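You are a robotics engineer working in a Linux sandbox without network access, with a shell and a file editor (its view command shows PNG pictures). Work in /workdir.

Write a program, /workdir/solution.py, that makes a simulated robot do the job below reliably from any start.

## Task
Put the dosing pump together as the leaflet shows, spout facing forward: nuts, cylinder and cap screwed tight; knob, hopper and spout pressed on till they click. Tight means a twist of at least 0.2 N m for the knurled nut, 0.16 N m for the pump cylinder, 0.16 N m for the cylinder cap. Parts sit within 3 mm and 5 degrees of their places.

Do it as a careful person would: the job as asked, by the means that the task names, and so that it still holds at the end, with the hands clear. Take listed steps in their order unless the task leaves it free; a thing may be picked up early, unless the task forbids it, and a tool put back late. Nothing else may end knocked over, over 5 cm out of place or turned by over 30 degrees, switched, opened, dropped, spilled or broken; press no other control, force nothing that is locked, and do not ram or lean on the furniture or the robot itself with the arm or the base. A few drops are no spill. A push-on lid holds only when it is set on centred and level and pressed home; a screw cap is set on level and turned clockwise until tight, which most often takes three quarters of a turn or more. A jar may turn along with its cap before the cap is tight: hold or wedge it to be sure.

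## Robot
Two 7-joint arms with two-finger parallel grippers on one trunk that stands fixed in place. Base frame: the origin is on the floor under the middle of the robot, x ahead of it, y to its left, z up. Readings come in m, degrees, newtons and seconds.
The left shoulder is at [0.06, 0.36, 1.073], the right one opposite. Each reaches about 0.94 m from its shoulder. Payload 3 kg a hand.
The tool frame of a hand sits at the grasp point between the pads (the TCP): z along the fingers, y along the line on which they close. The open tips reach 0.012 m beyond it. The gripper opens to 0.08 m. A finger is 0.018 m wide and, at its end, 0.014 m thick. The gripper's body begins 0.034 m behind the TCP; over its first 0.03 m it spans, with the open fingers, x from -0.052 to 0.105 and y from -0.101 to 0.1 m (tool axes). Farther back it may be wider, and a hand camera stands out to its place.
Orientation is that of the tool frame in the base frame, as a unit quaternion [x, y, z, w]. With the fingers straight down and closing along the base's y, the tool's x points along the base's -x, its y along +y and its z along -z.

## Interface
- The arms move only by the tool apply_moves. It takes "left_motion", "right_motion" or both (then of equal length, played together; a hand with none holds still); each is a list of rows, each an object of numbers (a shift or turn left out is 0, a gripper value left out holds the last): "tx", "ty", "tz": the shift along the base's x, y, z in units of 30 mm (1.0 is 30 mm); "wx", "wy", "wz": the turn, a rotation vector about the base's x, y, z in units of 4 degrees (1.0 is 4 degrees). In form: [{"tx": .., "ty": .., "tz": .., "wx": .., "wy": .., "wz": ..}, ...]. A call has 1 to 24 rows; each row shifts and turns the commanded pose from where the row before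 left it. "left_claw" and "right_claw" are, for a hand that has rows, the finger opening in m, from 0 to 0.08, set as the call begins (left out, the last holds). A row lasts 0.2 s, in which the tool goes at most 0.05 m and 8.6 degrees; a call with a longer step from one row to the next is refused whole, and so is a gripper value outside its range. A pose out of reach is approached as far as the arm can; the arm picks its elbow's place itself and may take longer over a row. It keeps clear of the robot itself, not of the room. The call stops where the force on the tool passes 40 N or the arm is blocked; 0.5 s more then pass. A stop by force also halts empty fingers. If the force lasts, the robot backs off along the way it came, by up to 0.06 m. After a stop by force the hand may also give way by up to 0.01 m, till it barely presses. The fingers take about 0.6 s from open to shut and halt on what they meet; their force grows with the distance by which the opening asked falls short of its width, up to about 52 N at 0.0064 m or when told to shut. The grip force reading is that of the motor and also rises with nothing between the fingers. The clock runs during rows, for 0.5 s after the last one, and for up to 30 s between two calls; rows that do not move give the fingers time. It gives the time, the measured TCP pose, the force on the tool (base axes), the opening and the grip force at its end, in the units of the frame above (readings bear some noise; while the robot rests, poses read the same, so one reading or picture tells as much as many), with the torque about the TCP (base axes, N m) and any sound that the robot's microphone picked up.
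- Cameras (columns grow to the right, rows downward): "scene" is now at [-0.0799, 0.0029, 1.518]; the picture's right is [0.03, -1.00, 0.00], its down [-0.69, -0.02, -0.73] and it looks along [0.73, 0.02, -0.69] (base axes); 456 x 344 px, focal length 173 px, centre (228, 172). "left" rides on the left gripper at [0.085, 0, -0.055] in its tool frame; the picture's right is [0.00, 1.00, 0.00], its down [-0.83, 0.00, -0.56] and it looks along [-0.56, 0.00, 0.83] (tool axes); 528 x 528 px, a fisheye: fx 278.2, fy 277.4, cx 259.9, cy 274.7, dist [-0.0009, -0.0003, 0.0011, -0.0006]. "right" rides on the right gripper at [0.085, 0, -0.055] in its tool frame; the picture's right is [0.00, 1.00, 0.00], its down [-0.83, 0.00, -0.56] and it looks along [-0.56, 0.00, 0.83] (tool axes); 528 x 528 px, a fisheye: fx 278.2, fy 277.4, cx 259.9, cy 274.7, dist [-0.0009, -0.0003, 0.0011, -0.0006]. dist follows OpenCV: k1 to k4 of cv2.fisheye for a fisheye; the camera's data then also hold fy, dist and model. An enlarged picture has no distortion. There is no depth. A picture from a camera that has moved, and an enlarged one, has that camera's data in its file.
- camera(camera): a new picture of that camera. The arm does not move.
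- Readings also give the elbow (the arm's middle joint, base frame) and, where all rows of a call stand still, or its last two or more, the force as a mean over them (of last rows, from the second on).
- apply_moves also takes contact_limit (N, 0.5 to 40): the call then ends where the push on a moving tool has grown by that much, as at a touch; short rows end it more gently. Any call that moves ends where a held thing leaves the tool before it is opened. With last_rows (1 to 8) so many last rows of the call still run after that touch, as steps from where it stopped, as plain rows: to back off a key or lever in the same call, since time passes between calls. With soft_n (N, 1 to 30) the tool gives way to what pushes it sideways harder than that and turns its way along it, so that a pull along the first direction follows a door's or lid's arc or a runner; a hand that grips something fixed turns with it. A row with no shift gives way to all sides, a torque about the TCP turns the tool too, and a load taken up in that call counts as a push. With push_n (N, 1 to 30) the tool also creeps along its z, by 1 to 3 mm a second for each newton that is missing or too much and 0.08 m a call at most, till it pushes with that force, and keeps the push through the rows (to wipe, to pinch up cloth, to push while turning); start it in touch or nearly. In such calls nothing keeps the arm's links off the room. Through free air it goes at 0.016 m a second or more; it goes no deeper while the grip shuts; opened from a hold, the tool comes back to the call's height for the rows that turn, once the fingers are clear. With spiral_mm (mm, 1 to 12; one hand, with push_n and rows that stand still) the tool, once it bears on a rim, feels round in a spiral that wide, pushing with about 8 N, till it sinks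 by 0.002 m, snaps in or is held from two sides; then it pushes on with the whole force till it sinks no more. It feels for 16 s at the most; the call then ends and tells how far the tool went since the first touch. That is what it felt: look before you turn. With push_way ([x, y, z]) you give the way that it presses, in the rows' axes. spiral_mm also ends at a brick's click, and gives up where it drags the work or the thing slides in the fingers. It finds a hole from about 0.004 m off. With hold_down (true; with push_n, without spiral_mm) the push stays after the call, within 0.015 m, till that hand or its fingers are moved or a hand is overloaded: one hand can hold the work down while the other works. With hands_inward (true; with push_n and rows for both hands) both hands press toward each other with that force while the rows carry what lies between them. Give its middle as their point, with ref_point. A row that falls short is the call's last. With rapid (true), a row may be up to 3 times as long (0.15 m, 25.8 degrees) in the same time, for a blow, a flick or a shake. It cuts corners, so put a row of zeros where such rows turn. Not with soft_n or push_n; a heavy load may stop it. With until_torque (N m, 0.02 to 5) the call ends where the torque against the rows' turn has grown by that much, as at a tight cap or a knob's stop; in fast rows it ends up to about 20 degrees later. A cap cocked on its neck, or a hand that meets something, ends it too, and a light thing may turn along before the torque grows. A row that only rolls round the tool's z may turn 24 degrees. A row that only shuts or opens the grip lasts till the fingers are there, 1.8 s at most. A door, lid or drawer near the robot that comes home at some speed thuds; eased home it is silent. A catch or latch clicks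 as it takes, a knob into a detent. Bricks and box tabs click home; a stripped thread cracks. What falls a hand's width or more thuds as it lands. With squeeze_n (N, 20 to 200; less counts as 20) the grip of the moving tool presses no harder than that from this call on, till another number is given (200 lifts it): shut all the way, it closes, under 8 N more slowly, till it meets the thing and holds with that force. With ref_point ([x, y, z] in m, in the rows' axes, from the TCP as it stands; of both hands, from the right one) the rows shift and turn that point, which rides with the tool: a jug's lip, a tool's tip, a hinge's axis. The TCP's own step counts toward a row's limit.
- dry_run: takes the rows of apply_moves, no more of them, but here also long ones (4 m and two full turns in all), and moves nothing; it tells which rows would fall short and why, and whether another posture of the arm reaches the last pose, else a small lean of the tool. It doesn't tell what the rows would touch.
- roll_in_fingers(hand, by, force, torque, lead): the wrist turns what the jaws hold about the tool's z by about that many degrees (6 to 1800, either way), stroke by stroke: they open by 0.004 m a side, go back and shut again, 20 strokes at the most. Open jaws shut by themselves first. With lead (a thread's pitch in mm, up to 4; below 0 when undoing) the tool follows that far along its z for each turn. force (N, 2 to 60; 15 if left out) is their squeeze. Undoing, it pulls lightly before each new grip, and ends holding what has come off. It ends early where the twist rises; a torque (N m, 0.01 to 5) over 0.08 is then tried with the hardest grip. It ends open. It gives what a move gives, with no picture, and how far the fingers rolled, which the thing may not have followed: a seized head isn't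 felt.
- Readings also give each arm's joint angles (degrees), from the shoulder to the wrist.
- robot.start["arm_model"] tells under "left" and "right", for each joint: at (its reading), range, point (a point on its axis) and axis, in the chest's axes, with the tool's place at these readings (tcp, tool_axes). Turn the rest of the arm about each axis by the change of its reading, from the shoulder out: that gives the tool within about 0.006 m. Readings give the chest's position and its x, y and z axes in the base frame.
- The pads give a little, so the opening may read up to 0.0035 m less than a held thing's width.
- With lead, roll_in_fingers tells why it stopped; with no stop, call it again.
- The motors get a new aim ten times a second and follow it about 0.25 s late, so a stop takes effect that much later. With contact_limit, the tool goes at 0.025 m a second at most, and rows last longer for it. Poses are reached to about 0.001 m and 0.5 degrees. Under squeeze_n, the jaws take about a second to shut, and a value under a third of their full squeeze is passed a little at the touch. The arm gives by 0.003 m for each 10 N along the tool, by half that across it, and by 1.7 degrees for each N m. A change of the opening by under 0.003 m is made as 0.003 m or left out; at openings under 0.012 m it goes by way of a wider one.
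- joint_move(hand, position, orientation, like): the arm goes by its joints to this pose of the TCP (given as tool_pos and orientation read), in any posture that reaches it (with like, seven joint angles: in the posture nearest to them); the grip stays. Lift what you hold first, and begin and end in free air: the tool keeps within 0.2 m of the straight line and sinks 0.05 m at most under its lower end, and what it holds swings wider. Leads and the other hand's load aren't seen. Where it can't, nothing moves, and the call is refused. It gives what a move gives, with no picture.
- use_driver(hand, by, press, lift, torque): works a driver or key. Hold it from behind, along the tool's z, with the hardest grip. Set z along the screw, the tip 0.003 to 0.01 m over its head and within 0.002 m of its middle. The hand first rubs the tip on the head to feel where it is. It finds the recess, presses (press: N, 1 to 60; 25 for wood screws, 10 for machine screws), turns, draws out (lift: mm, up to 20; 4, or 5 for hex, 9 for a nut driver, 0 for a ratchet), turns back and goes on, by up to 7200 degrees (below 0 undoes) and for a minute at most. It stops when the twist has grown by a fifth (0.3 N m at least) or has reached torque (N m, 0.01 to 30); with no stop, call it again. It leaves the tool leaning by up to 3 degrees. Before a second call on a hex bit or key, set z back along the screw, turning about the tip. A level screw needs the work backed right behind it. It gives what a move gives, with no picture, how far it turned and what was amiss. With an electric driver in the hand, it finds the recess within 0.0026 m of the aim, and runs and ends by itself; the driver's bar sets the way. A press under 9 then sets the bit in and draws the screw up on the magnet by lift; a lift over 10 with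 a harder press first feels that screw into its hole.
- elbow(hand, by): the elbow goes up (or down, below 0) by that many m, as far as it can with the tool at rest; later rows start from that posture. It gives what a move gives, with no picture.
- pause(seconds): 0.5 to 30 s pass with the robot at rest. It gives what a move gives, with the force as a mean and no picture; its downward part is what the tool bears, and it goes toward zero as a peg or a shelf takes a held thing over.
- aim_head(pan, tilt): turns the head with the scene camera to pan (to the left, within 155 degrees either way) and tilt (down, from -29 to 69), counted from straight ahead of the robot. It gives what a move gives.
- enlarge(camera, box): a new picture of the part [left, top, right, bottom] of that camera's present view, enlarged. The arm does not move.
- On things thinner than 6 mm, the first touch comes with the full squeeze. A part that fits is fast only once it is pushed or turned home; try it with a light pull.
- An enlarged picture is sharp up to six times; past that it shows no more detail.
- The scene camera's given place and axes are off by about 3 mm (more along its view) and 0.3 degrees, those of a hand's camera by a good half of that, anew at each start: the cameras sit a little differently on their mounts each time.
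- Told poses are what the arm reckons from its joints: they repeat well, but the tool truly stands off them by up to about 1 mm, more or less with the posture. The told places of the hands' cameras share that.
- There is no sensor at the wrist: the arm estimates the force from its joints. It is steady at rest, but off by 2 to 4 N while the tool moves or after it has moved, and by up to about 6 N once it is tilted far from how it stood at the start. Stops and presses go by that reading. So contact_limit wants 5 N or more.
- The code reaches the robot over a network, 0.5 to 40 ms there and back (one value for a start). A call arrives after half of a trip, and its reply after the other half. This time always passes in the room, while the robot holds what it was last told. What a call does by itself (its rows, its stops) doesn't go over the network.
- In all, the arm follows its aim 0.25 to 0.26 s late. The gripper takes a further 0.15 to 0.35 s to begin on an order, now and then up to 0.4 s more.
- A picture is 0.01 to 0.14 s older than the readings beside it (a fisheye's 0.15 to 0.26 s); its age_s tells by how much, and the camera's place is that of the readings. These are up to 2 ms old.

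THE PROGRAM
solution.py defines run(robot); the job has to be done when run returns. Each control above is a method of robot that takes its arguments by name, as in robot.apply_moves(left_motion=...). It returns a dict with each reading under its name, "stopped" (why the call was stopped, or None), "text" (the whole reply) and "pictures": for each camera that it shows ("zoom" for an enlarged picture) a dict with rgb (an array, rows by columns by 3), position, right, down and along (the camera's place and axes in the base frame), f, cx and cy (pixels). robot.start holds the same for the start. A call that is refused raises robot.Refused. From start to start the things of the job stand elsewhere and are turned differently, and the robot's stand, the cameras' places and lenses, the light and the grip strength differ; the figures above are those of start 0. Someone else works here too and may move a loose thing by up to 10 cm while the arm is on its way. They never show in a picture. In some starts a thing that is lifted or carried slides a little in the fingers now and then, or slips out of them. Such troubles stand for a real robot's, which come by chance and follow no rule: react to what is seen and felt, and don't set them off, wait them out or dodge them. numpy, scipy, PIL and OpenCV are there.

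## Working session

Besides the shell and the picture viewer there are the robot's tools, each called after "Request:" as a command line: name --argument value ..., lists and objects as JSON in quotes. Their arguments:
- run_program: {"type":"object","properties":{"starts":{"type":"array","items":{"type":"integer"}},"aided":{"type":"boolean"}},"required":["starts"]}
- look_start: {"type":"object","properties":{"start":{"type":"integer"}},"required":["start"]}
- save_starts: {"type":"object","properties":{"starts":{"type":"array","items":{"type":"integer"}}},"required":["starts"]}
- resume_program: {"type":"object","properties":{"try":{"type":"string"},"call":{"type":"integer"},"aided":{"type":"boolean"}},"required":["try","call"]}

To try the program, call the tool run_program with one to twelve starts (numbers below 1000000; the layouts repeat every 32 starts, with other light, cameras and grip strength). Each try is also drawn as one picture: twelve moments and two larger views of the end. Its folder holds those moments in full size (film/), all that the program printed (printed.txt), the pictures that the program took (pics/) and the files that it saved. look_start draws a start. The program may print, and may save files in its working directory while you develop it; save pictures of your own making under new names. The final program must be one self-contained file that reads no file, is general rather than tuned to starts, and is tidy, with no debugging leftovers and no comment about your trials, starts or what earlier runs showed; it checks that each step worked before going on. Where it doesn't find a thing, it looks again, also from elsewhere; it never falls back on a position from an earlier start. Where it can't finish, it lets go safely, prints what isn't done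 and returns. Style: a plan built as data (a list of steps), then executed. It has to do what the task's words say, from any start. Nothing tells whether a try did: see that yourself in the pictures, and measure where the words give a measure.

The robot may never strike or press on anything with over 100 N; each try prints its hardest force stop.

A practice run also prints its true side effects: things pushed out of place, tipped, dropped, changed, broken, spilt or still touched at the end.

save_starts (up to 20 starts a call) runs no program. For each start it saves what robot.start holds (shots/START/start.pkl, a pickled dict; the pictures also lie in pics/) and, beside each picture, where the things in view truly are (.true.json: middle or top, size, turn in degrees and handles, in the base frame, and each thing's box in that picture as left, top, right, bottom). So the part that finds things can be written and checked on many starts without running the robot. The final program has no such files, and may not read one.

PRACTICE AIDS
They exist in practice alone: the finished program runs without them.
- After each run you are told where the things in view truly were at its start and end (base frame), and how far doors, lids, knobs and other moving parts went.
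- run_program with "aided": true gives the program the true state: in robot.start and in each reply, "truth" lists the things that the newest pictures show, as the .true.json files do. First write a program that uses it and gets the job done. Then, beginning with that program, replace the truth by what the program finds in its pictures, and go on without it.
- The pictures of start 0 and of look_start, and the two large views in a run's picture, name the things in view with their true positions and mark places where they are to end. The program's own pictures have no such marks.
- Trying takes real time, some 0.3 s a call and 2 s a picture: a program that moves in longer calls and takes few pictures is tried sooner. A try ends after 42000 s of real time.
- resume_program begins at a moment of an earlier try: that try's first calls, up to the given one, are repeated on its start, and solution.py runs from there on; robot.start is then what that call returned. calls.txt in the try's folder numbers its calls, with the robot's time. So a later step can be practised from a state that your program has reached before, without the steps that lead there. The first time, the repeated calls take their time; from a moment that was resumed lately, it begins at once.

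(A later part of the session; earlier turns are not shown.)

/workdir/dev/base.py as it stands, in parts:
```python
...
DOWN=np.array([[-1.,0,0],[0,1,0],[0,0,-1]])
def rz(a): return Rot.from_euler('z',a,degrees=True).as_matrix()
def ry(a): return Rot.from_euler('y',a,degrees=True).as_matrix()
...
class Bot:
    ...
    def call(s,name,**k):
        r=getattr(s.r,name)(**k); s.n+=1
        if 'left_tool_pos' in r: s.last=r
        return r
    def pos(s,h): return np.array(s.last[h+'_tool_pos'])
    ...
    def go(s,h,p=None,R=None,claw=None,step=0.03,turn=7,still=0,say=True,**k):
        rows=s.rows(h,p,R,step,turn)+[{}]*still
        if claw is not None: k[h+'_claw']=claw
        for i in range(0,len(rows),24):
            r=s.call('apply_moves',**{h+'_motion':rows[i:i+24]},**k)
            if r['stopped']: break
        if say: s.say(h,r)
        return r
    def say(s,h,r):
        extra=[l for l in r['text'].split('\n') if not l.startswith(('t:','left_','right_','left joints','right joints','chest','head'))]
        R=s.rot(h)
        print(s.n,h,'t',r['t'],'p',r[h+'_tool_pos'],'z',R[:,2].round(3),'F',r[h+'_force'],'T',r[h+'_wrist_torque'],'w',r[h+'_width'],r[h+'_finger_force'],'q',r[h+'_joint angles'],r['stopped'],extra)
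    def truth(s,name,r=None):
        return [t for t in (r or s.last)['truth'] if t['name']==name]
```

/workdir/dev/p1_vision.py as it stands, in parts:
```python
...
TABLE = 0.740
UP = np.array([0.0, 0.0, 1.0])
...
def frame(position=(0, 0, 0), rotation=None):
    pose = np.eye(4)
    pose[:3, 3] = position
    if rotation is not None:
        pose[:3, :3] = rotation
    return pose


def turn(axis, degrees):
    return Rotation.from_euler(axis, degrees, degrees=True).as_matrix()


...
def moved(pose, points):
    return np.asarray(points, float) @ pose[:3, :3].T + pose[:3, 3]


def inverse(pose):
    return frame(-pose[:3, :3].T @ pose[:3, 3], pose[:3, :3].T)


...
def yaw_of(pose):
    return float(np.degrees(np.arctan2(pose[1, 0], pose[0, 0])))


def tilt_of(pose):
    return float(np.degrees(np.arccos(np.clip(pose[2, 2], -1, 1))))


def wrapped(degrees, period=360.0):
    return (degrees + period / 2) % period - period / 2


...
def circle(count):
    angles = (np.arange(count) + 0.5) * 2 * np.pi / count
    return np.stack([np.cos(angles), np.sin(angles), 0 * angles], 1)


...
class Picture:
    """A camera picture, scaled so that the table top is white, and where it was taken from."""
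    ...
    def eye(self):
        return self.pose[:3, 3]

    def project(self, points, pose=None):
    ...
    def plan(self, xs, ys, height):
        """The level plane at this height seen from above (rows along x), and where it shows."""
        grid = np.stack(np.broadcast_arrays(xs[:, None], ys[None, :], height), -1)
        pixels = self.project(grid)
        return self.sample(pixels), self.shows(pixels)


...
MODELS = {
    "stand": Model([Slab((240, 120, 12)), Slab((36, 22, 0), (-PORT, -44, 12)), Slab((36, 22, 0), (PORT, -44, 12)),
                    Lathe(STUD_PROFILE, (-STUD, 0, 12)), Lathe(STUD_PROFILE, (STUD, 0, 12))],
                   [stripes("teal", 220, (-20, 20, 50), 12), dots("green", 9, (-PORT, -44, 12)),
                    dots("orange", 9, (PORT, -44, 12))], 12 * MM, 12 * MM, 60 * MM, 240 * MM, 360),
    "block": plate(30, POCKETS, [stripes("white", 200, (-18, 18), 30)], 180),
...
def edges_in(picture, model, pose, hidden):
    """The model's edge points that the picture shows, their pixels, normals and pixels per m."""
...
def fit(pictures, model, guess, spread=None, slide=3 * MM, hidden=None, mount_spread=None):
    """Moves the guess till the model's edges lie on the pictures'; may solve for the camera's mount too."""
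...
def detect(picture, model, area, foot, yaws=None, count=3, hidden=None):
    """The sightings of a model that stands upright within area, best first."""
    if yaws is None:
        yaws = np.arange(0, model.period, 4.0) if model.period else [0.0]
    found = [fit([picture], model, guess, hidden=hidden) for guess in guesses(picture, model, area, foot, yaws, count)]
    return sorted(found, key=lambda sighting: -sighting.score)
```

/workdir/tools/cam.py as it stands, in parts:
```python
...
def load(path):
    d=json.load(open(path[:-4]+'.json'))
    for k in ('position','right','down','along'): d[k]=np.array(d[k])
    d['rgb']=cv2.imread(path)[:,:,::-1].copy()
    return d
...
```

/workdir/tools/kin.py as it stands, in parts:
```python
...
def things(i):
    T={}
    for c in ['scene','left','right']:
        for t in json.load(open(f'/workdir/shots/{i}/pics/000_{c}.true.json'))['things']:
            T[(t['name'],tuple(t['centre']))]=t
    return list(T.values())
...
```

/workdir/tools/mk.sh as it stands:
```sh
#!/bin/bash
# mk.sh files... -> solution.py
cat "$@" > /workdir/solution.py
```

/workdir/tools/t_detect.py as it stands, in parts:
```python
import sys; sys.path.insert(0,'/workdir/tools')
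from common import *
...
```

```bash
cd /workdir && cat dev/e1.py dev/e2.py dev/e3.py dev/e4.py; ls runs; cat shots/1/pics/000_scene.true.json | head -c 3500; ls start0/pics pics
```

```text
def run(robot):
    import os; print(os.getcwd(), os.path.exists('/workdir/dev/base.py'))
    b=Bot(robot)
    b.go('left',[.5,.5,1.05])
    for x in [.84,.86,.88,.92]:
        r=robot.dry_run(right_motion=b.rows('right',[x,-.36,.8],step=4)); print(x,r['text'],[k for k in r])
    # leaflet close-up
    b.go('right',[.6,-.1,1.05],rz(90)@DOWN)
    b.go('right',[.6,-.1,1.05],rz(0)@DOWN)
    b.go('right',[.82,-.07,1.0],ry(-25)@DOWN)
    b.call('camera',camera='right')
    for box in ([130,130,390,390],[130,130,260,260],[260,130,390,260],[130,260,260,390],[260,260,390,390]):
        b.call('enlarge',camera='right',box=box)
    # gripper views
    b.go('right',[.62,-.15,1.0],DOWN)
    b.go('left',[.62,.18,1.08],rz(-90)@ry(-56)@DOWN)
    for yaw,w in ((0,.08),(90,.08),(90,.02),(0,.02),(-90,.02)):
        b.go('right',[.62,-.15,1.0],rz(yaw)@DOWN,claw=w,still=3)
        b.call('enlarge',camera='left',box=[150,180,370,400])
CAM=np.array([.085,0,-.055])
def topview(b,h,p,dist,yaw=0):
    R=rz(yaw)@ry(34.3)@DOWN
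    b.go(h,np.array(p)+[0,0,dist]-R@CAM,R,still=1)
def run(robot):
    b=Bot(robot)
    b.go('right',[.5,-.35,1.0])
    R=rz(16)@DOWN
    for n in ['valve block','pump gasket','valve cover']:
        t=b.truth(n,robot.start)[0]
        c=np.array(t['centre'])
        b.go('left',[c[0],c[1],1.0]-R@CAM*[1,1,1]-[0.06,0.017,0],R,still=1)
        b.call('enlarge',camera='left',box=[110,40,410,340])
    t=b.truth('pump stand',robot.start)[0]; c=np.array(t['centre'])
    R=rz(-30)@DOWN
    b.go('left',[c[0],c[1],1.03]-R@CAM-rz(-30)@[0.08,0,0],R,still=1)
    b.call('enlarge',camera='left',box=[110,40,410,340])
    b.call('enlarge',camera='left',box=[100,320,200,420])
    u=rz(60)@[1,0,0]
    s=c+0.092*u
    b.go('left',[s[0],s[1],.85],R,claw=.04)
    b.call('camera',camera='left')
    b.go('left',[s[0],s[1],.795],R,contact_limit=8)
    b.go('left',claw=0,still=5)
    b.call('camera',camera='left')
    b.go('left',b.pos('left')+[0,0,.01],contact_limit=25,still=3)
    print(b.truth('pump stand'))
    b.go('left',b.pos('left')+[0,0,.02],contact_limit=25,still=3)
    b.call('enlarge',camera='scene',box=[185,145,265,205])
    print(b.truth('pump stand'))
    b.go('left',b.pos('left')+[0,0,-.03],contact_limit=25,still=3)
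    print(b.truth('pump stand'))
    b.go('left',b.pos('left')+[0.02,0,0],contact_limit=25,still=3)
    print(b.truth('pump stand'))
    b.go('left',None,rz(-10)@DOWN,turn=2,still=3)
    print(b.truth('pump stand'))
    b.go('left',claw=0.04,still=5)
    b.go('left',b.pos('left')+[0,0,.1])
CAM=np.array([.085,0,-.055])
def run(robot):
    b=Bot(robot)
    RL=rz(-90)@ry(-55.7)@DOWN
    b.go('left',np.array([.62,.07,.98])-RL@CAM,RL,say=False)
    for n,z,w in [('valve ball',.760,.04),('valve seat',.770,.045),('knurled nut',.761,.05),('pump cylinder',.818,.055),('pump piston',.832,.04),('cylinder cap',.761,.06),('pump hopper',.835,.075),('piston knob',.766,.05),('pump spout',.786,.04)]:
        t=b.truth(n,robot.start)[0]; c=np.array(t['centre'])
        R=rz(8 if n!='pump spout' else 98)@DOWN
        b.go('right',[c[0],c[1],.93],R,claw=w,say=False)
        b.go('right',[c[0],c[1],z+.02],R,say=False)
        b.go('right',[c[0],c[1],z],R,contact_limit=8,say=False)
        b.go('right',claw=0,still=0,squeeze_n=30); p0=b.pos('right')
        b.go('right',[c[0],c[1],.93],R,say=False)
        b.go('right',[.62,-.13,.98+z-c[2]],rz(0)@DOWN)
        b.call('enlarge',camera='right',box=[150,240,370,460])
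        s=90 if t['size'][2]>.05 or 'spout' in n else 45
        b.call('enlarge',camera='left',box=[260-s,275-s,260+s,275+s])
        b.go('right',[.62,-.13,.98+(z-c[2])*.6],rx(50)@DOWN,say=False)
        b.call('enlarge',camera='left',box=[260-s,275-s,260+s,275+s])
        b.go('right',[c[0],c[1],.94],R,say=False)
        b.go('right',p0+[0,0,.02],R,say=False)
        b.go('right',p0,R,contact_limit=8,say=False)
        b.go('right',claw=w,still=0,say=False)
        b.go('right',[c[0],c[1],.93],R,say=False)
CAM=np.array([.085,0,-.055])
def err(b,h,p,R):
    return (np.round((b.pos(h)-p)*1000,1).tolist(), np.round(np.degrees(Rot.from_matrix(b.rot(h)@R.T).as_rotvec()),2).tolist())
def row(d,w=(0,0,0)): return dict(zip(['tx','ty','tz','wx','wy','wz'],map(float,np.r_[np.array(d)/.03,np.array(w)/4])))
def run(robot):
    b=Bot(robot)
    b.go('right',[.5,-.4,1.0],say=False)
    h='left'
    c=np.array([.734,.382,0])
    for yaw,z,off in [(16,.93,0),(96,.93,0),(16,.93,0),(-74,.93,0),(-164,.93,0),(-74,.87,0),(16,.87,0),(16,.93,.06)]:
        b.go(h,c+[off,0,z],rz(yaw)@DOWN,still=2,say=False)
        b.call('enlarge',camera=h,box=[100,90,420,410])
    b.call('camera',camera=h)
    for p,yaw in [([.70,.15,.95],30),([.78,.25,.95],-40),([.64,.1,.95],-100)]:
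        p=np.array(p);R=rz(yaw)@DOWN
        b.go(h,p,R,say=False); print('arrive',err(b,h,p,R))
        b.call('apply_moves',left_motion=[{}]*3); print(' wait',err(b,h,p,R))
        for i in range(4):
            b.go(h,p,R,say=False); print(' corr',err(b,h,p,R))
        for i in range(5):
            p=p-[0,0,.008]
            b.go(h,p,R,step=.004,say=False); print(' down',err(b,h,p,R),b.last['left_force'])
        for i in range(3):
            p=p-[0,0,.008]
            b.call('apply_moves',left_motion=[row([0,0,-.004])]*2); print(' open',err(b,h,p,R),b.last['left_force'])
    b.say(h,b.call('elbow',hand=h,by=.2))
003_start0
004_start0
005_start0
006_start0
007_start0
008_start1
008_start13
008_start18
008_start2
008_start21
008_start23
008_start28
008_start30
008_start4
008_start5
008_start8
008_start9
{"time_s": 0.0, "things": [{"name": "pump stand", "centre": [0.776, 0.034, 0.78], "size": [0.24, 0.12, 0.079], "yaw": 71.0, "tilt": 0, "foot_top_z": [0.74, 0.819], "box": [205, 164, 255, 186]}, {"name": "valve block", "centre": [0.81, 0.416, 0.76], "size": [0.216, 0.048, 0.03], "yaw": -13.0, "tilt": 0, "foot_top_z": [0.745, 0.775], "box": [146, 150, 174, 179]}, {"name": "pump gasket", "centre": [0.792, 0.337, 0.758], "size": [0.216, 0.048, 0.003], "yaw": -13.0, "tilt": 0, "foot_top_z": [0.757, 0.76], "box": [161, 154, 183, 181]}, {"name": "valve cover", "centre": [0.774, 0.258, 0.755], "size": [0.216, 0.048, 0.02], "yaw": -13.0, "tilt": 0, "foot_top_z": [0.745, 0.765], "box": [175, 163, 196, 185]}, {"name": "valve seat", "centre": [0.772, -0.204, 0.757], "size": [0.024, 0.024, 0.024], "yaw": -92.0, "tilt": 0, "foot_top_z": [0.745, 0.769]}, {"name": "valve ball", "centre": [0.706, -0.201, 0.753], "size": [0.016, 0.016, 0.016], "yaw": -92.0, "tilt": 0, "foot_top_z": [0.745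, 0.761]}, {"name": "valve seat", "centre": [0.77, -0.28, 0.757], "size": [0.024, 0.024, 0.024], "yaw": -92.0, "tilt": 0, "foot_top_z": [0.745, 0.769]}, {"name": "valve ball", "centre": [0.704, -0.277, 0.753], "size": [0.016, 0.016, 0.016], "yaw": -92.0, "tilt": 0, "foot_top_z": [0.745, 0.761]}, {"name": "pump piston", "centre": [0.901, -0.284, 0.795], "size": [0.025, 0.025, 0.1], "yaw": -92.0, "tilt": 0, "foot_top_z": [0.745, 0.845], "box": [285, 145, 291, 160]}, {"name": "knurled nut", "centre": [0.701, -0.353, 0.754], "size": [0.028, 0.026, 0.018], "yaw": -92.0, "tilt": 0, "foot_top_z": [0.745, 0.763]}, {"name": "knurled nut", "centre": [0.767, -0.356, 0.754], "size": [0.028, 0.026, 0.018], "yaw": -92.0, "tilt": 0, "foot_top_z": [0.745, 0.763]}, {"name": "pump cylinder", "centre": [0.904, -0.208, 0.783], "size": [0.034, 0.034, 0.076], "yaw": -92.0, "tilt": 0, "foot_top_z": [0.745, 0.821], "box": [270, 146, 278, 159]}, {"name": "cylinder cap", "centre": [0.838, -0.206, 0.753], "size": [0.042, 0.04, 0.016], "yaw": -92.0, "tilt": 0, "foot_top_z": [0.745, 0.761], "box": [270, 162, 278, 169]}, {"name": "piston knob", "centre": [0.836, -0.282, 0.756], "size": [0.026, 0.026, 0.022], "yaw": -92.0, "tilt": 0, "foot_top_z": [0.745, 0.767]}, {"name": "pump hopper", "centre": [0.899, -0.36, 0.791], "size": [0.056, 0.056, 0.092], "yaw": -92.0, "tilt": 0, "foot_top_z": [0.745, 0.837], "box": [297, 144, 309, 160]}, {"name": "pump spout", "centre": [0.828, -0.372, 0.767], "size": [0.02, 0.061, 0.044], "yaw": -2.0, "tilt": 1, "foot_top_z": [0.744, 0.789]}]}pics:

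start0/pics:
000_left.json
000_left.png
000_right.json
000_right.png
000_scene.json
000_scene.png
```

View /workdir/start0/pics/000_scene.png

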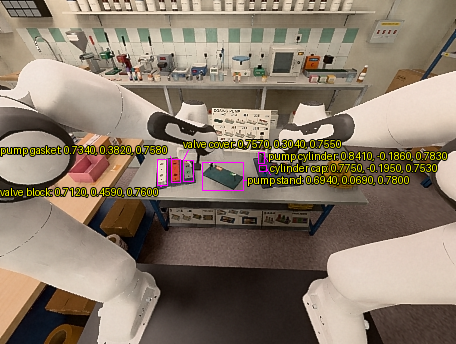

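```bash
cd /workdir && ls runs/003_start0 runs/003_start0/pics runs/004_start0/pics runs/005_start0/pics 2>&1 | head -80; python3 - <<'E'
import sys; sys.path.insert(0,'tools')
from kin import *
for i in range(32):
    T=things(i)
    g=lambda n:[t for t in T if t['name']==n][0]
    s=g('pump stand');b=g('valve block');c=g('valve cover');k=g('cylinder cap');h=g('pump hopper');cy=g('pump cylinder')
    print(i,'stand',s['centre'][:2],int(s['yaw']),'block',b['centre'][:2],int(b['yaw']),'cover',c['centre'][:2],'cap',k['centre'][:2],int(k['yaw']+90),'cyl',cy['centre'][:2],'hop',h['centre'][:2])
E
```

```text
ls: cannot access 'runs/003_start0/pics': No such file or directory
ls: cannot access 'runs/004_start0/pics': No such file or directory
ls: cannot access 'runs/005_start0/pics': No such file or directory
runs/003_start0:
calls.txt
film.png
printed.txt
solution.py
0 stand [0.694, 0.069] 60 block [0.712, 0.459] 16 cover [0.757, 0.304] cap [0.775, -0.195] 8 cyl [0.841, -0.186] hop [0.861, -0.337]
1 stand [0.776, 0.034] 71 block [0.81, 0.416] -13 cover [0.774, 0.258] cap [0.838, -0.206] -2 cyl [0.904, -0.208] hop [0.899, -0.36]
2 stand [0.73, 0.05] -163 block [0.697, 0.456] 24 cover [0.763, 0.308] cap [0.786, -0.208] 0 cyl [0.852, -0.208] hop [0.852, -0.36]
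3 stand [0.728, 0.111] 15 block [0.765, 0.484] -8 cover [0.744, 0.324] cap [0.78, -0.121] 4 cyl [0.846, -0.117] hop [0.857, -0.268]
4 stand [0.819, 0.115] 100 block [0.74, 0.522] 1 cover [0.743, 0.36] cap [0.794, -0.126] 0 cyl [0.86, -0.126] hop [0.861, -0.278]
5 stand [0.81, 0.02] 95 block [0.729, 0.372] 2 cover [0.734, 0.21] cap [0.782, -0.195] -9 cyl [0.847, -0.206] hop [0.823, -0.356]
6 stand [0.781, 0.16] 173 block [0.716, 0.477] -4 cover [0.704, 0.316] cap [0.742, -0.12] 2 cyl [0.808, -0.118] hop [0.813, -0.27]
7 stand [0.723, 0.093] -15 block [0.677, 0.555] 0 cover [0.676, 0.393] cap [0.752, -0.102] 3 cyl [0.818, -0.098] hop [0.827, -0.25]
8 stand [0.795, 0.14] 74 block [0.804, 0.541] -25 cover [0.737, 0.394] cap [0.798, -0.06] 3 cyl [0.864, -0.057] hop [0.872, -0.209]
9 stand [0.768, 0.025] -6 block [0.684, 0.417] 26 cover [0.756, 0.272] cap [0.764, -0.201] 6 cyl [0.83, -0.194] hop [0.846, -0.345]
10 stand [0.801, 0.004] 78 block [0.768, 0.39] -2 cover [0.761, 0.228] cap [0.787, -0.221] -8 cyl [0.852, -0.229] hop [0.832, -0.38]
11 stand [0.697, 0.142] -12 block [0.749, 0.493] 3 cover [0.757, 0.331] cap [0.787, -0.154] -14 cyl [0.851, -0.17] hop [0.815, -0.318]
12 stand [0.749, 0.144] 62 block [0.724, 0.527] 4 cover [0.736, 0.365] cap [0.754, -0.084] 2 cyl [0.82, -0.082] hop [0.825, -0.234]
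13 stand [0.717, 0.01] -22 block [0.79, 0.399] -6 cover [0.773, 0.238] cap [0.84, -0.243] -18 cyl [0.902, -0.264] hop [0.855, -0.408]
14 stand [0.765, 0.162] -173 block [0.748, 0.511] -16 cover [0.702, 0.355] cap [0.76, -0.127] 10 cyl [0.825, -0.115] hop [0.852, -0.265]
15 stand [0.724, 0.072] 154 block [0.762, 0.438] -3 cover [0.753, 0.276] cap [0.777, -0.217] -4 cyl [0.843, -0.221] hop [0.832, -0.373]
16 stand [0.795, 0.03] 24 block [0.784, 0.427] 4 cover [0.796, 0.266] cap [0.801, -0.17] 14 cyl [0.866, -0.154] hop [0.902, -0.301]
17 stand [0.681, 0.011] -27 block [0.753, 0.433] -21 cover [0.696, 0.281] cap [0.743, -0.205] -1 cyl [0.809, -0.206] hop [0.806, -0.358]
18 stand [0.746, 0.103] 14 block [0.731, 0.508] 1 cover [0.735, 0.346] cap [0.757, -0.141] 12 cyl [0.821, -0.127] hop [0.854, -0.275]
19 stand [0.732, 0.087] 140 block [0.685, 0.484] -2 cover [0.679, 0.322] cap [0.794, -0.152] -11 cyl [0.859, -0.165] hop [0.829, -0.314]
20 stand [0.771, 0.122] 27 block [0.764, 0.469] -4 cover [0.753, 0.308] cap [0.801, -0.169] -8 cyl [0.866, -0.179] hop [0.844, -0.329]
21 stand [0.736, 0.161] 142 block [0.735, 0.554] 10 cover [0.763, 0.394] cap [0.801, -0.103] -19 cyl [0.864, -0.124] hop [0.815, -0.268]
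22 stand [0.768, -0.028] 158 block [0.736, 0.388] 9 cover [0.76, 0.228] cap [0.763, -0.206] 2 cyl [0.829, -0.203] hop [0.835, -0.355]
23 stand [0.768, 0.151] -100 block [0.824, 0.523] -5 cover [0.809, 0.361] cap [0.81, -0.095] 0 cyl [0.876, -0.095] hop [0.876, -0.247]
24 stand [0.722, 0.102] -42 block [0.698, 0.514] 27 cover [0.772, 0.37] cap [0.786, -0.163] -13 cyl [0.85, -0.178] hop [0.814, -0.326]
25 stand [0.76, 0.123] -148 block [0.805, 0.508] 0 cover [0.805, 0.346] cap [0.821, -0.101] -4 cyl [0.886, -0.106] hop [0.875, -0.257]
26 stand [0.764, 0.063] 119 block [0.754, 0.454] 2 cover [0.76, 0.292] cap [0.846, -0.18] -12 cyl [0.911, -0.193] hop [0.88, -0.342]
27 stand [0.728, 0.08] -145 block [0.71, 0.447] 12 cover [0.745, 0.289] cap [0.803, -0.215] -16 cyl [0.866, -0.233] hop [0.824, -0.379]
28 stand [0.826, 0.131] -51 block [0.823, 0.567] -14 cover [0.783, 0.41] cap [0.792, -0.096] -1 cyl [0.858, -0.097] hop [0.856, -0.249]
29 stand [0.71, -0.008] -43 block [0.726, 0.39] 3 cover [0.734, 0.228] cap [0.788, -0.236] -12 cyl [0.852, -0.249] hop [0.821, -0.398]
30 stand [0.805, 0.15] 18 block [0.816, 0.472] 3 cover [0.825, 0.31] cap [0.812, -0.083] 3 cyl [0.877, -0.079] hop [0.886, -0.231]
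31 stand [0.739, 0.093] -151 block [0.822, 0.494] -9 cover [0.796, 0.334] cap [0.832, -0.125] -10 cyl [0.897, -0.136] hop [0.872, -0.286]
```

```bash
cd /workdir && cat > dev/e6.py <<'E'
def run(robot):
    b=Bot(robot)
    t=b.truth('pump stand',robot.start)[0]; c=np.array(t['centre']); u=rz(t['yaw'])@[1,0,0]
    print(t)
    s=c+0.093*u
    R=rz(-30)@DOWN
    b.go('left',[s[0],s[1],.87],R,claw=.04)
    b.go('left',[s[0],s[1],.80],R,contact_limit=8)
    b.go('left',claw=0,still=5)
    b.go('left',b.pos('left')+[0,0,.008],contact_limit=25,still=3)
    b.go('left',b.pos('left')+[-0.14,0.0,0],step=.006,still=3)
    b.go('left',b.pos('left')+[0,0,-.008],contact_limit=25,still=3)
    b.go('left',claw=0.04,still=5)
    b.go('left',b.pos('left')+[0,0,.1])
    print(b.truth('pump stand',b.call('camera',camera='scene')))
    b.go('left',[.5,.4,1.05])
    b.go('right',[.6,-.1,1.05],rz(0)@DOWN)
    b.go('right',[.82,-.07,1.0],ry(-25)@DOWN)
    b.call('camera',camera='right')
    for box in ([130,130,390,390],[130,130,260,260],[260,130,390,260],[130,260,260,390],[260,260,390,390]):
        b.call('enlarge',camera='right',box=box)
E
tools/mk.sh dev/base.py dev/e6.py
```

```text
(no output)
```

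Request:
run_program --starts '[0]' --aided true

```text
start 0: the program ran to its end; ended at 29 s after 19 calls; force stops 0; side effects: none; picture: runs/009_start0/film.png
truly, at the start (base frame, m): pump stand middle [0.694, 0.069, 0.78], turned 60.0 degrees; valve block middle [0.712, 0.459, 0.76], turned 16.0 degrees; pump gasket middle [0.734, 0.382, 0.758], turned 16.0 degrees; valve cover middle [0.757, 0.304, 0.755], turned 16.0 degrees; valve seat middle [0.71, -0.204, 0.757], turned -82.0 degrees; valve ball middle [0.645, -0.212, 0.753], turned -82.0 degrees; valve seat middle [0.72, -0.279, 0.757], turned -82.0 degrees; valve ball middle [0.655, -0.288, 0.753], turned -82.0 degrees; pump piston middle [0.851, -0.261, 0.795], turned -82.0 degrees; knurled nut middle [0.665, -0.363, 0.754], turned -82.0 degrees; knurled nut middle [0.73, -0.354, 0.754], turned -82.0 degrees; pump cylinder middle [0.841, -0.186, 0.783], turned -82.0 degrees; cylinder cap middle [0.775, -0.195, 0.753], turned -82.0 degrees; piston knob middle [0.785, -0.27, 0.756], turned -82.0 degrees; pump hopper middle [0.861, -0.337, 0.791], turned -82.0 degrees; pump spout middle [0.793, -0.361, 0.767], turned 8.0 degrees
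truly, at the end (base frame, m): pump stand middle [0.611, 0.057, 0.78], turned 96.0 degrees; valve block middle [0.712, 0.459, 0.76], turned 16.0 degrees; pump gasket middle [0.734, 0.382, 0.758], turned 16.0 degrees; valve cover middle [0.757, 0.304, 0.755], turned 16.0 degrees; valve seat middle [0.71, -0.204, 0.757], turned -82.0 degrees; valve ball middle [0.645, -0.212, 0.753], turned -82.0 degrees; valve seat middle [0.72, -0.279, 0.757], turned -82.0 degrees; valve ball middle [0.655, -0.288, 0.753], turned -82.0 degrees; pump piston middle [0.851, -0.261, 0.795], turned -82.0 degrees; knurled nut middle [0.665, -0.363, 0.754], turned -82.0 degrees; knurled nut middle [0.73, -0.354, 0.754], turned -82.0 degrees; pump cylinder middle [0.841, -0.186, 0.783], turned -82.0 degrees; cylinder cap middle [0.775, -0.195, 0.753], turned -82.0 degrees; piston knob middle [0.785, -0.27, 0.756], turned -82.0 degrees; pump hopper middle [0.861, -0.337, 0.791], turned -82.0 degrees; pump spout middle [0.793, -0.361, 0.767], turned 8.0 degrees
{'name': 'pump stand', 'centre': [0.694, 0.069, 0.78], 'size': [0.24, 0.12, 0.079], 'yaw': 60.0, 'tilt': 0, 'foot_top_z': [0.74, 0.819]}
1 left t 2.7 p [0.7403, 0.1498, 0.869] z [ 0.  0. -1.] F [1.5, -0.9, -1.3] T [0.23, 0.32, 0.08] w 0.04 0.0 q [13.4, 42.2, 4.7, 86.8, -4.0, 51.2, -10.6] None []
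2 left t 6.0 p [0.7405, 0.1495, 0.8004] z [ 0.004 -0.001 -1.   ] F [-0.6, 0.2, 0.4] T [0.19, 0.18, 0.24] w 0.04 0.1 q [13.7, 49.1, 4.3, 85.7, -4.6, 45.3, -10.3] None []
3 left t 8.1 p [0.7406, 0.1496, 0.8005] z [ 0.004 -0.001 -1.   ] F [-0.1, 1.0, 0.3] T [0.14, 0.18, 0.22] w 0.008 51.8 q [13.7, 49.0, 4.3, 85.7, -4.6, 45.3, -10.3] None []
4 left t 9.6 p [0.7397, 0.1495, 0.8027] z [ 0.002  0.008 -1.   ] F [-1.6, -1.9, -16.6] T [0.58, -0.01, 0.05] w 0.008 52.4 q [14.0, 48.7, 4.0, 85.9, -4.9, 45.6, -9.9] None []
6 left t 16.0 p [0.6008, 0.1488, 0.8044] z [ 0.007  0.004 -1.   ] F [-0.3, -2.8, -15.6] T [0.82, 0.0, -0.06] w 0.0079 51.9 q [16.4, 30.4, 4.7, 120.2, -5.7, 29.4, -4.5] None []
7 left t 17.5 p [0.6012, 0.1499, 0.8013] z [ 0.009 -0.005 -1.   ] F [-5.8, 2.1, -3.3] T [0.36, 0.06, -0.05] w 0.0079 51.8 q [15.8, 30.8, 5.1, 120.3, -5.3, 28.6, -5.2] None []
8 left t 20.2 p [0.6012, 0.1499, 0.8012] z [ 0.009 -0.005 -1.   ] F [0.1, -1.2, -0.2] T [0.42, 0.26, -0.04] w 0.0399 0.1 q [15.8, 30.8, 5.1, 120.3, -5.3, 28.6, -5.3] None []
9 left t 21.6 p [0.6011, 0.1494, 0.9005] z [ 0.001  0.004 -1.   ] F [-0.2, -2.6, -1.6] T [0.4, 0.36, 0.0] w 0.0399 0.0 q [14.9, 19.0, 6.5, 120.5, -3.5, 40.7, -6.4] None []
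[{'name': 'pump stand', 'centre': [0.611, 0.057, 0.78], 'size': [0.24, 0.12, 0.079], 'yaw': 96.0, 'tilt': 0, 'foot_top_z': [0.74, 0.819]}]
11 left t 24.3 p [0.4995, 0.3998, 1.0501] z [ 0.001  0.002 -1.   ] F [-0.4, -2.9, -1.6] T [0.52, 0.13, 0.03] w 0.0399 0.0 q [0.5, -17.0, -5.4, 140.3, -2.0, 56.6, -33.7] None []
12 right t 26.2 p [0.5999, -0.0996, 1.0498] z [ 0.    -0.002 -1.   ] F [-1.5, 0.2, -1.8] T [0.24, -0.47, -0.13] w 0.08 0.0 q [12.9, 10.2, 13.6, 109.0, -2.8, 61.2, 27.6] None []
13 right t 28.4 p [0.8206, -0.0696, 1.0011] z [ 0.42   0.    -0.908] F [-2.4, -0.5, 1.4] T [0.2, -0.21, -0.13] w 0.08 0.0 q [18.0, 42.0, 5.7, 74.3, -19.1, 42.1, 33.3] None []
```

```bash
cd /workdir && ls runs/009_start0/pics && mkdir -p data/leaflet && cp runs/009_start0/pics/*zoom* data/leaflet/ && ls data/leaflet/*.png
```

```text
000_left.json
000_left.png
000_right.json
000_right.png
000_scene.json
000_scene.png
013_scene.json
013_scene.png
018_right.json
018_right.png
019_zoom.json
019_zoom.png
020_zoom.json
020_zoom.png
021_zoom.json
021_zoom.png
022_zoom.json
022_zoom.png
023_zoom.json
023_zoom.png
data/leaflet/019_zoom.png
data/leaflet/020_zoom.png
data/leaflet/021_zoom.png
data/leaflet/022_zoom.png
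data/leaflet/023_zoom.png
```

View /workdir/data/leaflet/019_zoom.png

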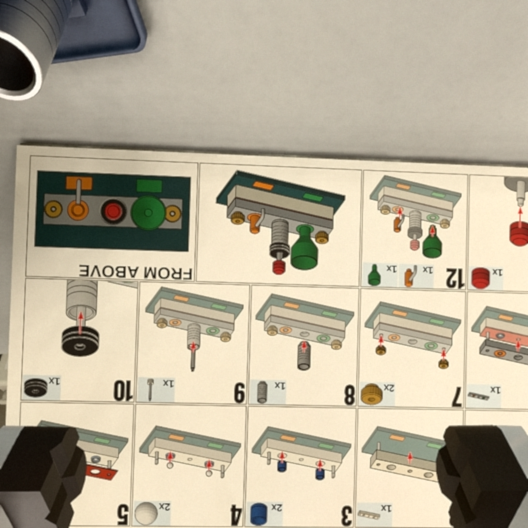

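```bash
cd /workdir && python3 - <<'E'
import pickle, numpy as np
for i in [0,1,5,18,23,31]:
    s=pickle.load(open(f'shots/{i}/start.pkl','rb'))
    print(i,s['chest position'],s['chest axes'][0],s['left_tool_pos'],s['right_tool_pos'],s['left_orientation'],s['right_orientation'])
print(list(s.keys()))
print(s['arm_model']['right'])
print({k:v for k,v in s['pictures']['right'].items() if k!='rgb'})
print(s['text'])
E
cat runs/009_start0/calls.txt
```

```text
0 [-0.0002, 0.0, 1.0731] [1.0, -0.0004, 0.0] [0.5054, 0.1424, 1.0087] [0.4984, -0.2554, 1.0134] [0.0, 1.0, 0.0, 0.0] [0.0, 1.0, 0.0, 0.001]
1 [-0.0001, -0.0001, 1.073] [1.0, -0.0004, 0.0] [0.4787, 0.0759, 1.0267] [0.4762, -0.3172, 1.009] [0.002, 1.0, 0.0, 0.0] [-0.001, 1.0, -0.001, 0.001]
5 [-0.0, -0.0001, 1.0729] [1.0, 0.0, 0.0] [0.5223, 0.1503, 1.0363] [0.5141, -0.3515, 1.0303] [0.0, 1.0, 0.0, 0.0] [0.0, 1.0, 0.0, 0.0]
18 [0.0001, -0.0, 1.0732] [1.0, -0.0004, 0.0] [0.662, 0.1755, 1.0512] [0.3423, -0.6706, 1.0091] [0.001, 1.0, 0.0, 0.0] [0.0, 1.0, 0.0, 0.0]
23 [0.0001, 0.0001, 1.073] [1.0, 0.0, 0.0] [0.6245, 0.1969, 1.0157] [0.5718, -0.318, 1.0409] [-0.001, 1.0, 0.0, 0.0] [0.0, 1.0, 0.0, 0.0]
31 [-0.0001, 0.0, 1.0731] [1.0, -0.0004, 0.0] [0.626, 0.2868, 1.0647] [0.5232, -0.2691, 1.0688] [0.0, 1.0, 0.0, 0.0] [0.002, 1.0, 0.001, -0.001]
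['stopped', 'text', 't', 'left_tool_pos', 'left_orientation', 'left_force', 'left_wrist_torque', 'left_width', 'left_finger_force', 'left_joint angles', 'left_elbow', 'right_tool_pos', 'right_orientation', 'right_force', 'right_wrist_torque', 'right_width', 'right_finger_force', 'right_joint angles', 'right_elbow', 'chest position', 'chest axes', 'head pan, tilt', 'pictures', 'arm_model']
{'at': [6.07, -12.61, 4.8, 133.0, 1.31, 59.71, 10.23], 'range': [[-164.0, 164.0], [-99.0, 99.0], [-164.0, 164.0], [6.0, 174.0], [-164.0, 164.0], [-33.0, 179.0], [-209.0, 119.0]], 'point': [[0.06, -0.36, 0.0], [0.06, -0.36, 0.0], [-0.0086, -0.3673, 0.3084], [0.0704, -0.352, 0.3263], [0.4372, -0.2846, 0.203], [0.4372, -0.2846, 0.203], [0.5236, -0.2691, 0.0958]], 'axis': [[0.0, 0.0, 1.0], [-0.1057, 0.9944, 0.0], [-0.2171, -0.0231, 0.9759], [-0.1865, 0.9823, -0.0183], [0.8489, 0.1518, -0.5063], [-0.1752, 0.9845, 0.0015], [-0.0024, 0.0011, -1.0]], 'slides': [False, False, False, False, False, False, False], 'tcp': [0.5233, -0.2689, -0.0042], 'tool_axes': [[-1.0, 0.0025, 0.0024], [0.0025, 1.0, 0.0011], [-0.0024, 0.0011, -1.0]]}
{'position': array([ 0.4396, -0.2688,  1.1238]), 'right': array([ 3.6e-03,  1.0e+00, -1.0e-04]), 'down': array([ 0.8295, -0.0029,  0.5585]), 'along': array([ 0.5585, -0.0022, -0.8295]), 'f': 278.2, 'cx': 259.9, 'cy': 274.7, 'fy': 277.4, 'dist': array([-0.0009, -0.0003,  0.0011, -0.0006]), 'model': 'fisheye', 'age_s': 0.197}
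t: 0.0
left_tool_pos: [0.626, 0.2868, 1.0647]
left_orientation: [0.0, 1.0, 0.0, 0.0]
left_force: [0.0, 0.0, 0.0]
left_wrist_torque: [0.0, 0.0, 0.0]
left_width: 0.0799
left_finger_force: 0.1
left_joint angles: [4.5, 4.2, 2.9, 114.2, -0.2, 61.6, 7.5]
left_elbow: [0.1648, 0.3472, 1.3819]
right_tool_pos: [0.5232, -0.2691, 1.0688]
right_orientation: [0.002, 1.0, 0.001, -0.001]
right_force: [0.0, 0.0, 0.0]
right_wrist_torque: [0.0, 0.0, 0.0]
right_width: 0.0799
right_finger_force: 0.0
right_joint angles: [6.1, -12.6, 4.8, 133.0, 1.3, 59.7, 10.2]
right_elbow: [0.07, -0.3521, 1.399]
chest position: [-0.0001, 0.0, 1.0731]
chest axes: [[1.0, -0.0004, 0.0], [0.0004, 1.0, 0.0], [0.0, 0.0, 1.0]]
head pan, tilt: [7.5, 44.5]
1 2.7 s apply_moves
2 6.0 s apply_moves
3 8.1 s apply_moves
4 9.6 s apply_moves
5 14.9 s apply_moves
6 16.0 s apply_moves
7 17.5 s apply_moves
8 20.2 s apply_moves
9 21.6 s apply_moves
10 21.6 s camera
11 24.3 s apply_moves
12 26.2 s apply_moves
13 28.4 s apply_moves
14 28.4 s camera
15 28.4 s enlarge
16 28.4 s enlarge
17 28.5 s enlarge
18 28.5 s enlarge
19 28.5 s enlarge
```

```bash
cd /workdir && for f in 018_right 019_zoom 020_zoom 023_zoom; do cat runs/009_start0/pics/$f.json | tr -d ' \n'; echo; done; python3 - <<'E'
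import pickle, numpy as np
for i in [0,1,5,18,23,31]:
    s=pickle.load(open(f'/workdir/shots/{i}/start.pkl','rb'))
    from scipy.spatial.transform import Rotation as R
    for h in ['left','right']:
        p=s['pictures'][h]; M=R.from_quat(s[h+'_orientation']).as_matrix()
        print(i,h,(M.T@(p['position']-s[h+'_tool_pos'])).round(4),(M.T@p['along']).round(4),(M.T@p['right']).round(4),p['f'],p['cx'],p['cy'],p['rgb'].shape)
E
```

```text
{"position":[0.72,-0.068,1.0151],"right":[-0.0,1.0,-0.0011],"down":[0.5141,0.0009,0.8577],"along":[0.8577,-0.0006,-0.5141],"f":278.2,"cx":259.9,"cy":274.7,"fy":277.4,"dist":[-0.0009,-0.0003,0.0011,-0.0006],"model":"fisheye","age_s":0.21}
{"position":[0.7199,-0.0678,1.015],"right":[-0.0001,1.0,-0.0013],"down":[0.5139,0.0012,0.8579],"along":[0.8578,-0.0005,-0.5139],"f":469.2,"cx":263.6,"cy":298.6,"age_s":0.207}
{"position":[0.7199,-0.0678,1.0147],"right":[-0.0,1.0,-0.0016],"down":[0.5137,0.0014,0.8579],"along":[0.8579,-0.0008,-0.5137],"f":918.5,"cx":521.8,"cy":576.6,"age_s":0.18}
{"position":[0.7201,-0.0686,1.0142],"right":[0.0003,1.0,-0.0019],"down":[0.5134,0.0015,0.8582],"along":[0.8582,-0.0013,-0.5134],"f":978.1,"cx":-0.7,"cy":57.0,"age_s":0.204}
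0 left [ 0.0851  0.0005 -0.0547] [-0.5635 -0.0017  0.8261] [-1.0e-04  1.0e+00  1.9e-03] 278.2 259.9 274.7 (528, 528, 3)
0 right [ 0.0848  0.001  -0.0547] [-5.623e-01 -6.000e-04  8.269e-01] [3.e-04 1.e+00 1.e-03] 278.2 259.9 274.7 (528, 528, 3)
1 left [ 0.0851 -0.0008 -0.0551] [-5.620e-01 -2.000e-04  8.271e-01] [5.e-04 1.e+00 6.e-04] 278.2 259.9 274.7 (528, 528, 3)
1 right [ 0.0844 -0.0012 -0.0548] [-5.618e-01  1.000e-04  8.272e-01] [-9.e-04  1.e+00 -6.e-04] 278.2 259.9 274.7 (528, 528, 3)
5 left [ 0.0853  0.     -0.055 ] [-0.5621 -0.0009  0.827 ] [-1.e-03  1.e+00  5.e-04] 278.2 259.9 274.7 (528, 528, 3)
5 right [ 0.0863 -0.0002 -0.0548] [-5.614e-01 -8.000e-04  8.276e-01] [-1.8e-03  1.0e+00 -2.0e-04] 278.2 259.9 274.7 (528, 528, 3)
18 left [ 0.0843  0.0003 -0.0552] [-0.5616  0.0014  0.8274] [ 2.e-03  1.e+00 -4.e-04] 278.2 259.9 274.7 (528, 528, 3)
18 right [ 0.084   0.0012 -0.0548] [-5.621e-01  3.000e-04  8.271e-01] [5.e-04 1.e+00 0.e+00] 278.2 259.9 274.7 (528, 528, 3)
23 left [ 0.0852 -0.0006 -0.0547] [-0.562  -0.0013  0.8272] [-1.5e-03  1.0e+00  7.0e-04] 278.2 259.9 274.7 (528, 528, 3)
23 right [ 0.0849 -0.0015 -0.0547] [-5.615e-01 -6.000e-04  8.275e-01] [-5.e-04  1.e+00  4.e-04] 278.2 259.9 274.7 (528, 528, 3)
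31 left [ 0.0845 -0.0002 -0.055 ] [-0.5605 -0.0016  0.8282] [-0.0012  1.      0.0011] 278.2 259.9 274.7 (528, 528, 3)
31 right [ 0.0837  0.0001 -0.0548] [-0.5602 -0.0016  0.8284] [4.0e-04 1.0e+00 2.1e-03] 278.2 259.9 274.7 (528, 528, 3)
```

```bash
cd /workdir && cat > dev/p2_arm.py <<'E'


# ---------------------------------------------------------------- the arms

DOWN = np.diag([-1.0, 1.0, -1.0])
ROW_KEYS = ("tx", "ty", "tz", "wx", "wy", "wz")


def pointing(yaw, lean=0.0):
    """The tool's rotation with the fingers down, leaning by lean toward the bearing yaw."""
    return turn("z", yaw) @ turn("y", -lean) @ DOWN


def raised(pose, height):
    return frame(UP * height) @ pose


def difference(start, end):
    """The shift (m) and the rotation vector (degrees), in base axes, from one pose to another."""
    return end[:3, 3] - start[:3, 3], np.degrees(Rotation.from_matrix(end[:3, :3] @ start[:3, :3].T).as_rotvec())


class Hand:
    """One arm with its gripper and camera."""

    def __init__(self, robot, side):
        self.robot, self.side = robot, side
        self.shoulder = np.array([0.06, 0.36 if side == "left" else -0.36, 1.073])
        self.mount = np.zeros(6)
        self.white = (185.0, 175.0, 165.0)
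        self.read(robot.start)
        self.aim = self.pose.copy()
        self.lens = Picture(robot.start["pictures"][side])
        self.camera = inverse(self.pose) @ self.lens.told

    def read(self, reply):
        rotation = Rotation.from_quat(reply[f"{self.side}_orientation"]).as_matrix()
        self.pose = frame(reply[f"{self.side}_tool_pos"], rotation)
        self.force = np.array(reply[f"{self.side}_force"])
        self.width = reply[f"{self.side}_width"]
        self.reply = reply
        return reply

    def rows(self, poses, stride, swing):
        rows, start = [], self.aim
        for end in poses:
            shift, rotation = difference(start, end)
            count = max(1, int(np.ceil(max(np.linalg.norm(shift) / stride, np.linalg.norm(rotation) / swing))))
            rows += [dict(zip(ROW_KEYS, (np.r_[shift / 0.03, rotation / 4] / count).tolist()))] * count
            start = end
        return rows

    def move(self, *poses, claw=None, stride=0.035, swing=8.0, still=0, **options):
        """Goes through the poses on straight lines; tells why it was stopped, if it was."""
        rows = self.rows(poses, stride, swing) + [{}] * still
        if claw is not None:
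            options[f"{self.side}_claw"] = float(claw)
        for first in range(0, len(rows), 24):
            reply = self.read(self.robot.apply_moves(**{f"{self.side}_motion": rows[first:first + 24]}, **options))
            if reply["stopped"]:
                self.aim = self.pose.copy()
                return reply["stopped"]
        if poses:
            self.aim = poses[-1].copy()
        return None

    def view(self):
        """The camera's whole view."""
        return Picture(self.robot.camera(camera=self.side)["pictures"][self.side], self.mount, self.white)

    def closeup(self, points, least=88):
        """An enlarged picture that takes in these points."""
        pixels = self.lens.project(np.atleast_2d(points), self.pose @ self.camera)
        low, high = pixels.min(0), pixels.max(0)
        half = float(np.clip((high - low).max() / 2, least / 2, 190))
        middle = np.clip((low + high) / 2, half + 1, 527 - half)
        box = [int(round(v)) for v in (*(middle - half), *(middle + half))]
        return Picture(self.robot.enlarge(camera=self.side, box=box)["pictures"]["zoom"], self.mount, self.white)

    def hides(self, points):
        """Which points lie within the fingers or the palm."""
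        x, y, z = np.moveaxis(moved(inverse(self.pose), points), -1, 0)
        depth = np.abs(y) - self.width / 2
        fingers = (np.abs(x) < 0.011) & (z < 0.013) & (depth > -0.0005) & (depth < 0.016 + 0.3 * (0.012 - z))
        return fingers | ((np.abs(x) < 0.023) & (np.abs(y) < 0.103) & (z < -0.033))
E
cat > dev/x0.py <<'E'


import pickle, os, sys, time
sys.path.insert(0,'/workdir/tools')
np.set_printoptions(precision=4,suppress=True,linewidth=200)
def white_of(d):
    p=Picture(d,white=(1,1,1)); im,ok=p.plan(np.arange(.58,.9,.004),p.eye[1]+np.arange(-.3,.3,.004),TABLE)
    im=im[ok]; L=im.sum(1); return np.median(im[L>np.median(L)],0)
def say(h,tag=''):
    r=h.reply
    extra=[l for l in r['text'].split('\n') if not l.startswith(('t:','left_','right_','left joints','right joints','chest','head'))]
    s,w=difference(h.aim,h.pose)
    print(tag,'t',r['t'],'p',h.pose[:3,3],'err',(s*1e3).round(1).tolist(),w.round(1).tolist(),'F',h.force.tolist(),'w',h.width,r['stopped'] or '',*extra)
def show(tag,s):
    print(tag,'at',s.pose[:3,3],'yaw %.2f tilt %.2f sup %.2f col %.2f'%(yaw_of(s.pose),tilt_of(s.pose),s.support,s.colour))
NPIC=[0]
def keep(p,items,tag,hidden=None):
    im=np.clip(p.rgb*175,0,255).astype(np.uint8).copy()
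    for m,pose in items:
        for q in edges_in(p,m,pose,hidden)[1]: cv2.circle(im,tuple(np.round(q).astype(int).tolist()),1,(255,0,255),-1)
    NPIC[0]+=1
    cv2.imwrite(f'v{NPIC[0]:02d}_{tag}.png',im[:,:,::-1])
def box_of(model,pose,margin=.008):
    a=max(model.length/2,model.radius)+margin; b=model.radius+margin
    return moved(pose,[(x,y,z) for x in (-a,a) for y in (-b,b) for z in (0,model.height)])
def truth(robot,name):
    return [t for t in robot.camera(camera='scene')['truth'] if name in t['name']]
def save(S,L,R,name):
    for h in (L,R): S[h.side]=dict(mount=h.mount,white=h.white,aim=h.aim,camera=h.camera,lens=h.lens)
    pickle.dump(S,open('/workdir/data/'+name+'.pkl','wb'))
def hands(robot,name=None):
    if name is None: return {},Hand(robot,'left'),Hand(robot,'right')
    S=pickle.load(open('/workdir/data/'+name+'.pkl','rb'))
    out=[]
    for side in ('left','right'):
        h=Hand.__new__(Hand); h.robot,h.side=robot,side
        h.shoulder=np.array([0.06,0.36 if side=='left' else -0.36,1.073]); h.__dict__.update(S[side]); out.append(h)
    r=robot.pause(seconds=.5)
    for h in out: h.read(r)
    return S,*out
def calibrate(h,model,pose,yaws,zs):
    pics=[]
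    for yaw,z in zip(yaws,zs):
        h.move(frame([*pose[:2,3],z],pointing(yaw)),still=2)
        pics.append(h.closeup(box_of(model,pose)))
    s=fit(pics,model,pose,spread=np.array([.01,.01,.0003,.05,.05,5]),slide=.005,mount_spread=[.002]*3+[.2]*3,hidden=None)
    h.mount=s.mount; show('cal',s); print(' mount',s.mount)
    keep(pics[-1],[(model,s.pose)],'cal')
    return s.pose
def measure(h,model,pose,tag,spread=None,slide=.004,hidden=None):
    hid=h.hides if hidden is None else (lambda p:h.hides(p)|hidden(p))
    p=h.closeup(box_of(model,pose)); s=fit([p],model,pose,spread=spread,slide=slide,hidden=hid)
    show(tag,s); keep(p,[(model,s.pose)],tag,hid); return s.pose
E
cat > dev/x1.py <<'E'
def run(robot):
    S,L,R=hands(robot)
    R.move(frame([.5,-.4,1.05],pointing(0)))
    t=[t for t in robot.start['truth'] if t['name']=='pump stand'][0]
    s=np.array(t['centre'])+.093*turn('z',t['yaw'])[:,0]
    Q=pointing(-30)
    L.move(frame([s[0],s[1],.87],Q),claw=.04); L.move(frame([s[0],s[1],.80],Q),contact_limit=8)
    L.move(claw=0,still=5); L.move(raised(L.aim,.008),still=1); L.move(frame([-.13,0,0])@L.aim,stride=.008); L.move(raised(L.aim,-.008)); L.move(claw=.04,still=3)
    L.move(raised(L.aim,.15),frame([.70,.32,1.04],pointing(0)),claw=.08,still=2)
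    L.white=white_of(robot.camera(camera='left')['pictures']['left'])
    p=L.view()
    for n,foot in (('block',.745),('gasket',.757),('cover',.745)):
        S[n]=detect(p,MODELS[n],((.6,.9),(.2,.6)),foot)[0].pose
    S['stand']=detect(p,MODELS['stand'],((.55,.85),(-.1,.2)),TABLE)[0].pose
    y=wrapped(yaw_of(S['block']),180)
    S['block']=calibrate(L,MODELS['block'],S['block'],[y+80,y,y-90,y-175,y],[.93,.93,.93,.87,.87])
    L.move(raised(L.aim,.06),frame([*S['stand'][:2,3],.95],pointing(-85)),still=2)
    S['stand']=measure(L,MODELS['stand'],S['stand'],'stand')
    L.move(frame([*S['stand'][:2,3],.95],pointing(0)),still=2)
    S['stand']=measure(L,MODELS['stand'],S['stand'],'stand')
    L.move(frame([*S['stand'][:2,3],.88],pointing(-85)),still=2)
    S['stand']=measure(L,MODELS['stand'],S['stand'],'stand')
    print(truth(robot,'stand'))
    save(S,L,R,'s1')
E
tools/mk.sh dev/p1_vision.py dev/p2_arm.py dev/x0.py dev/x1.py
```

```text
(no output)
```

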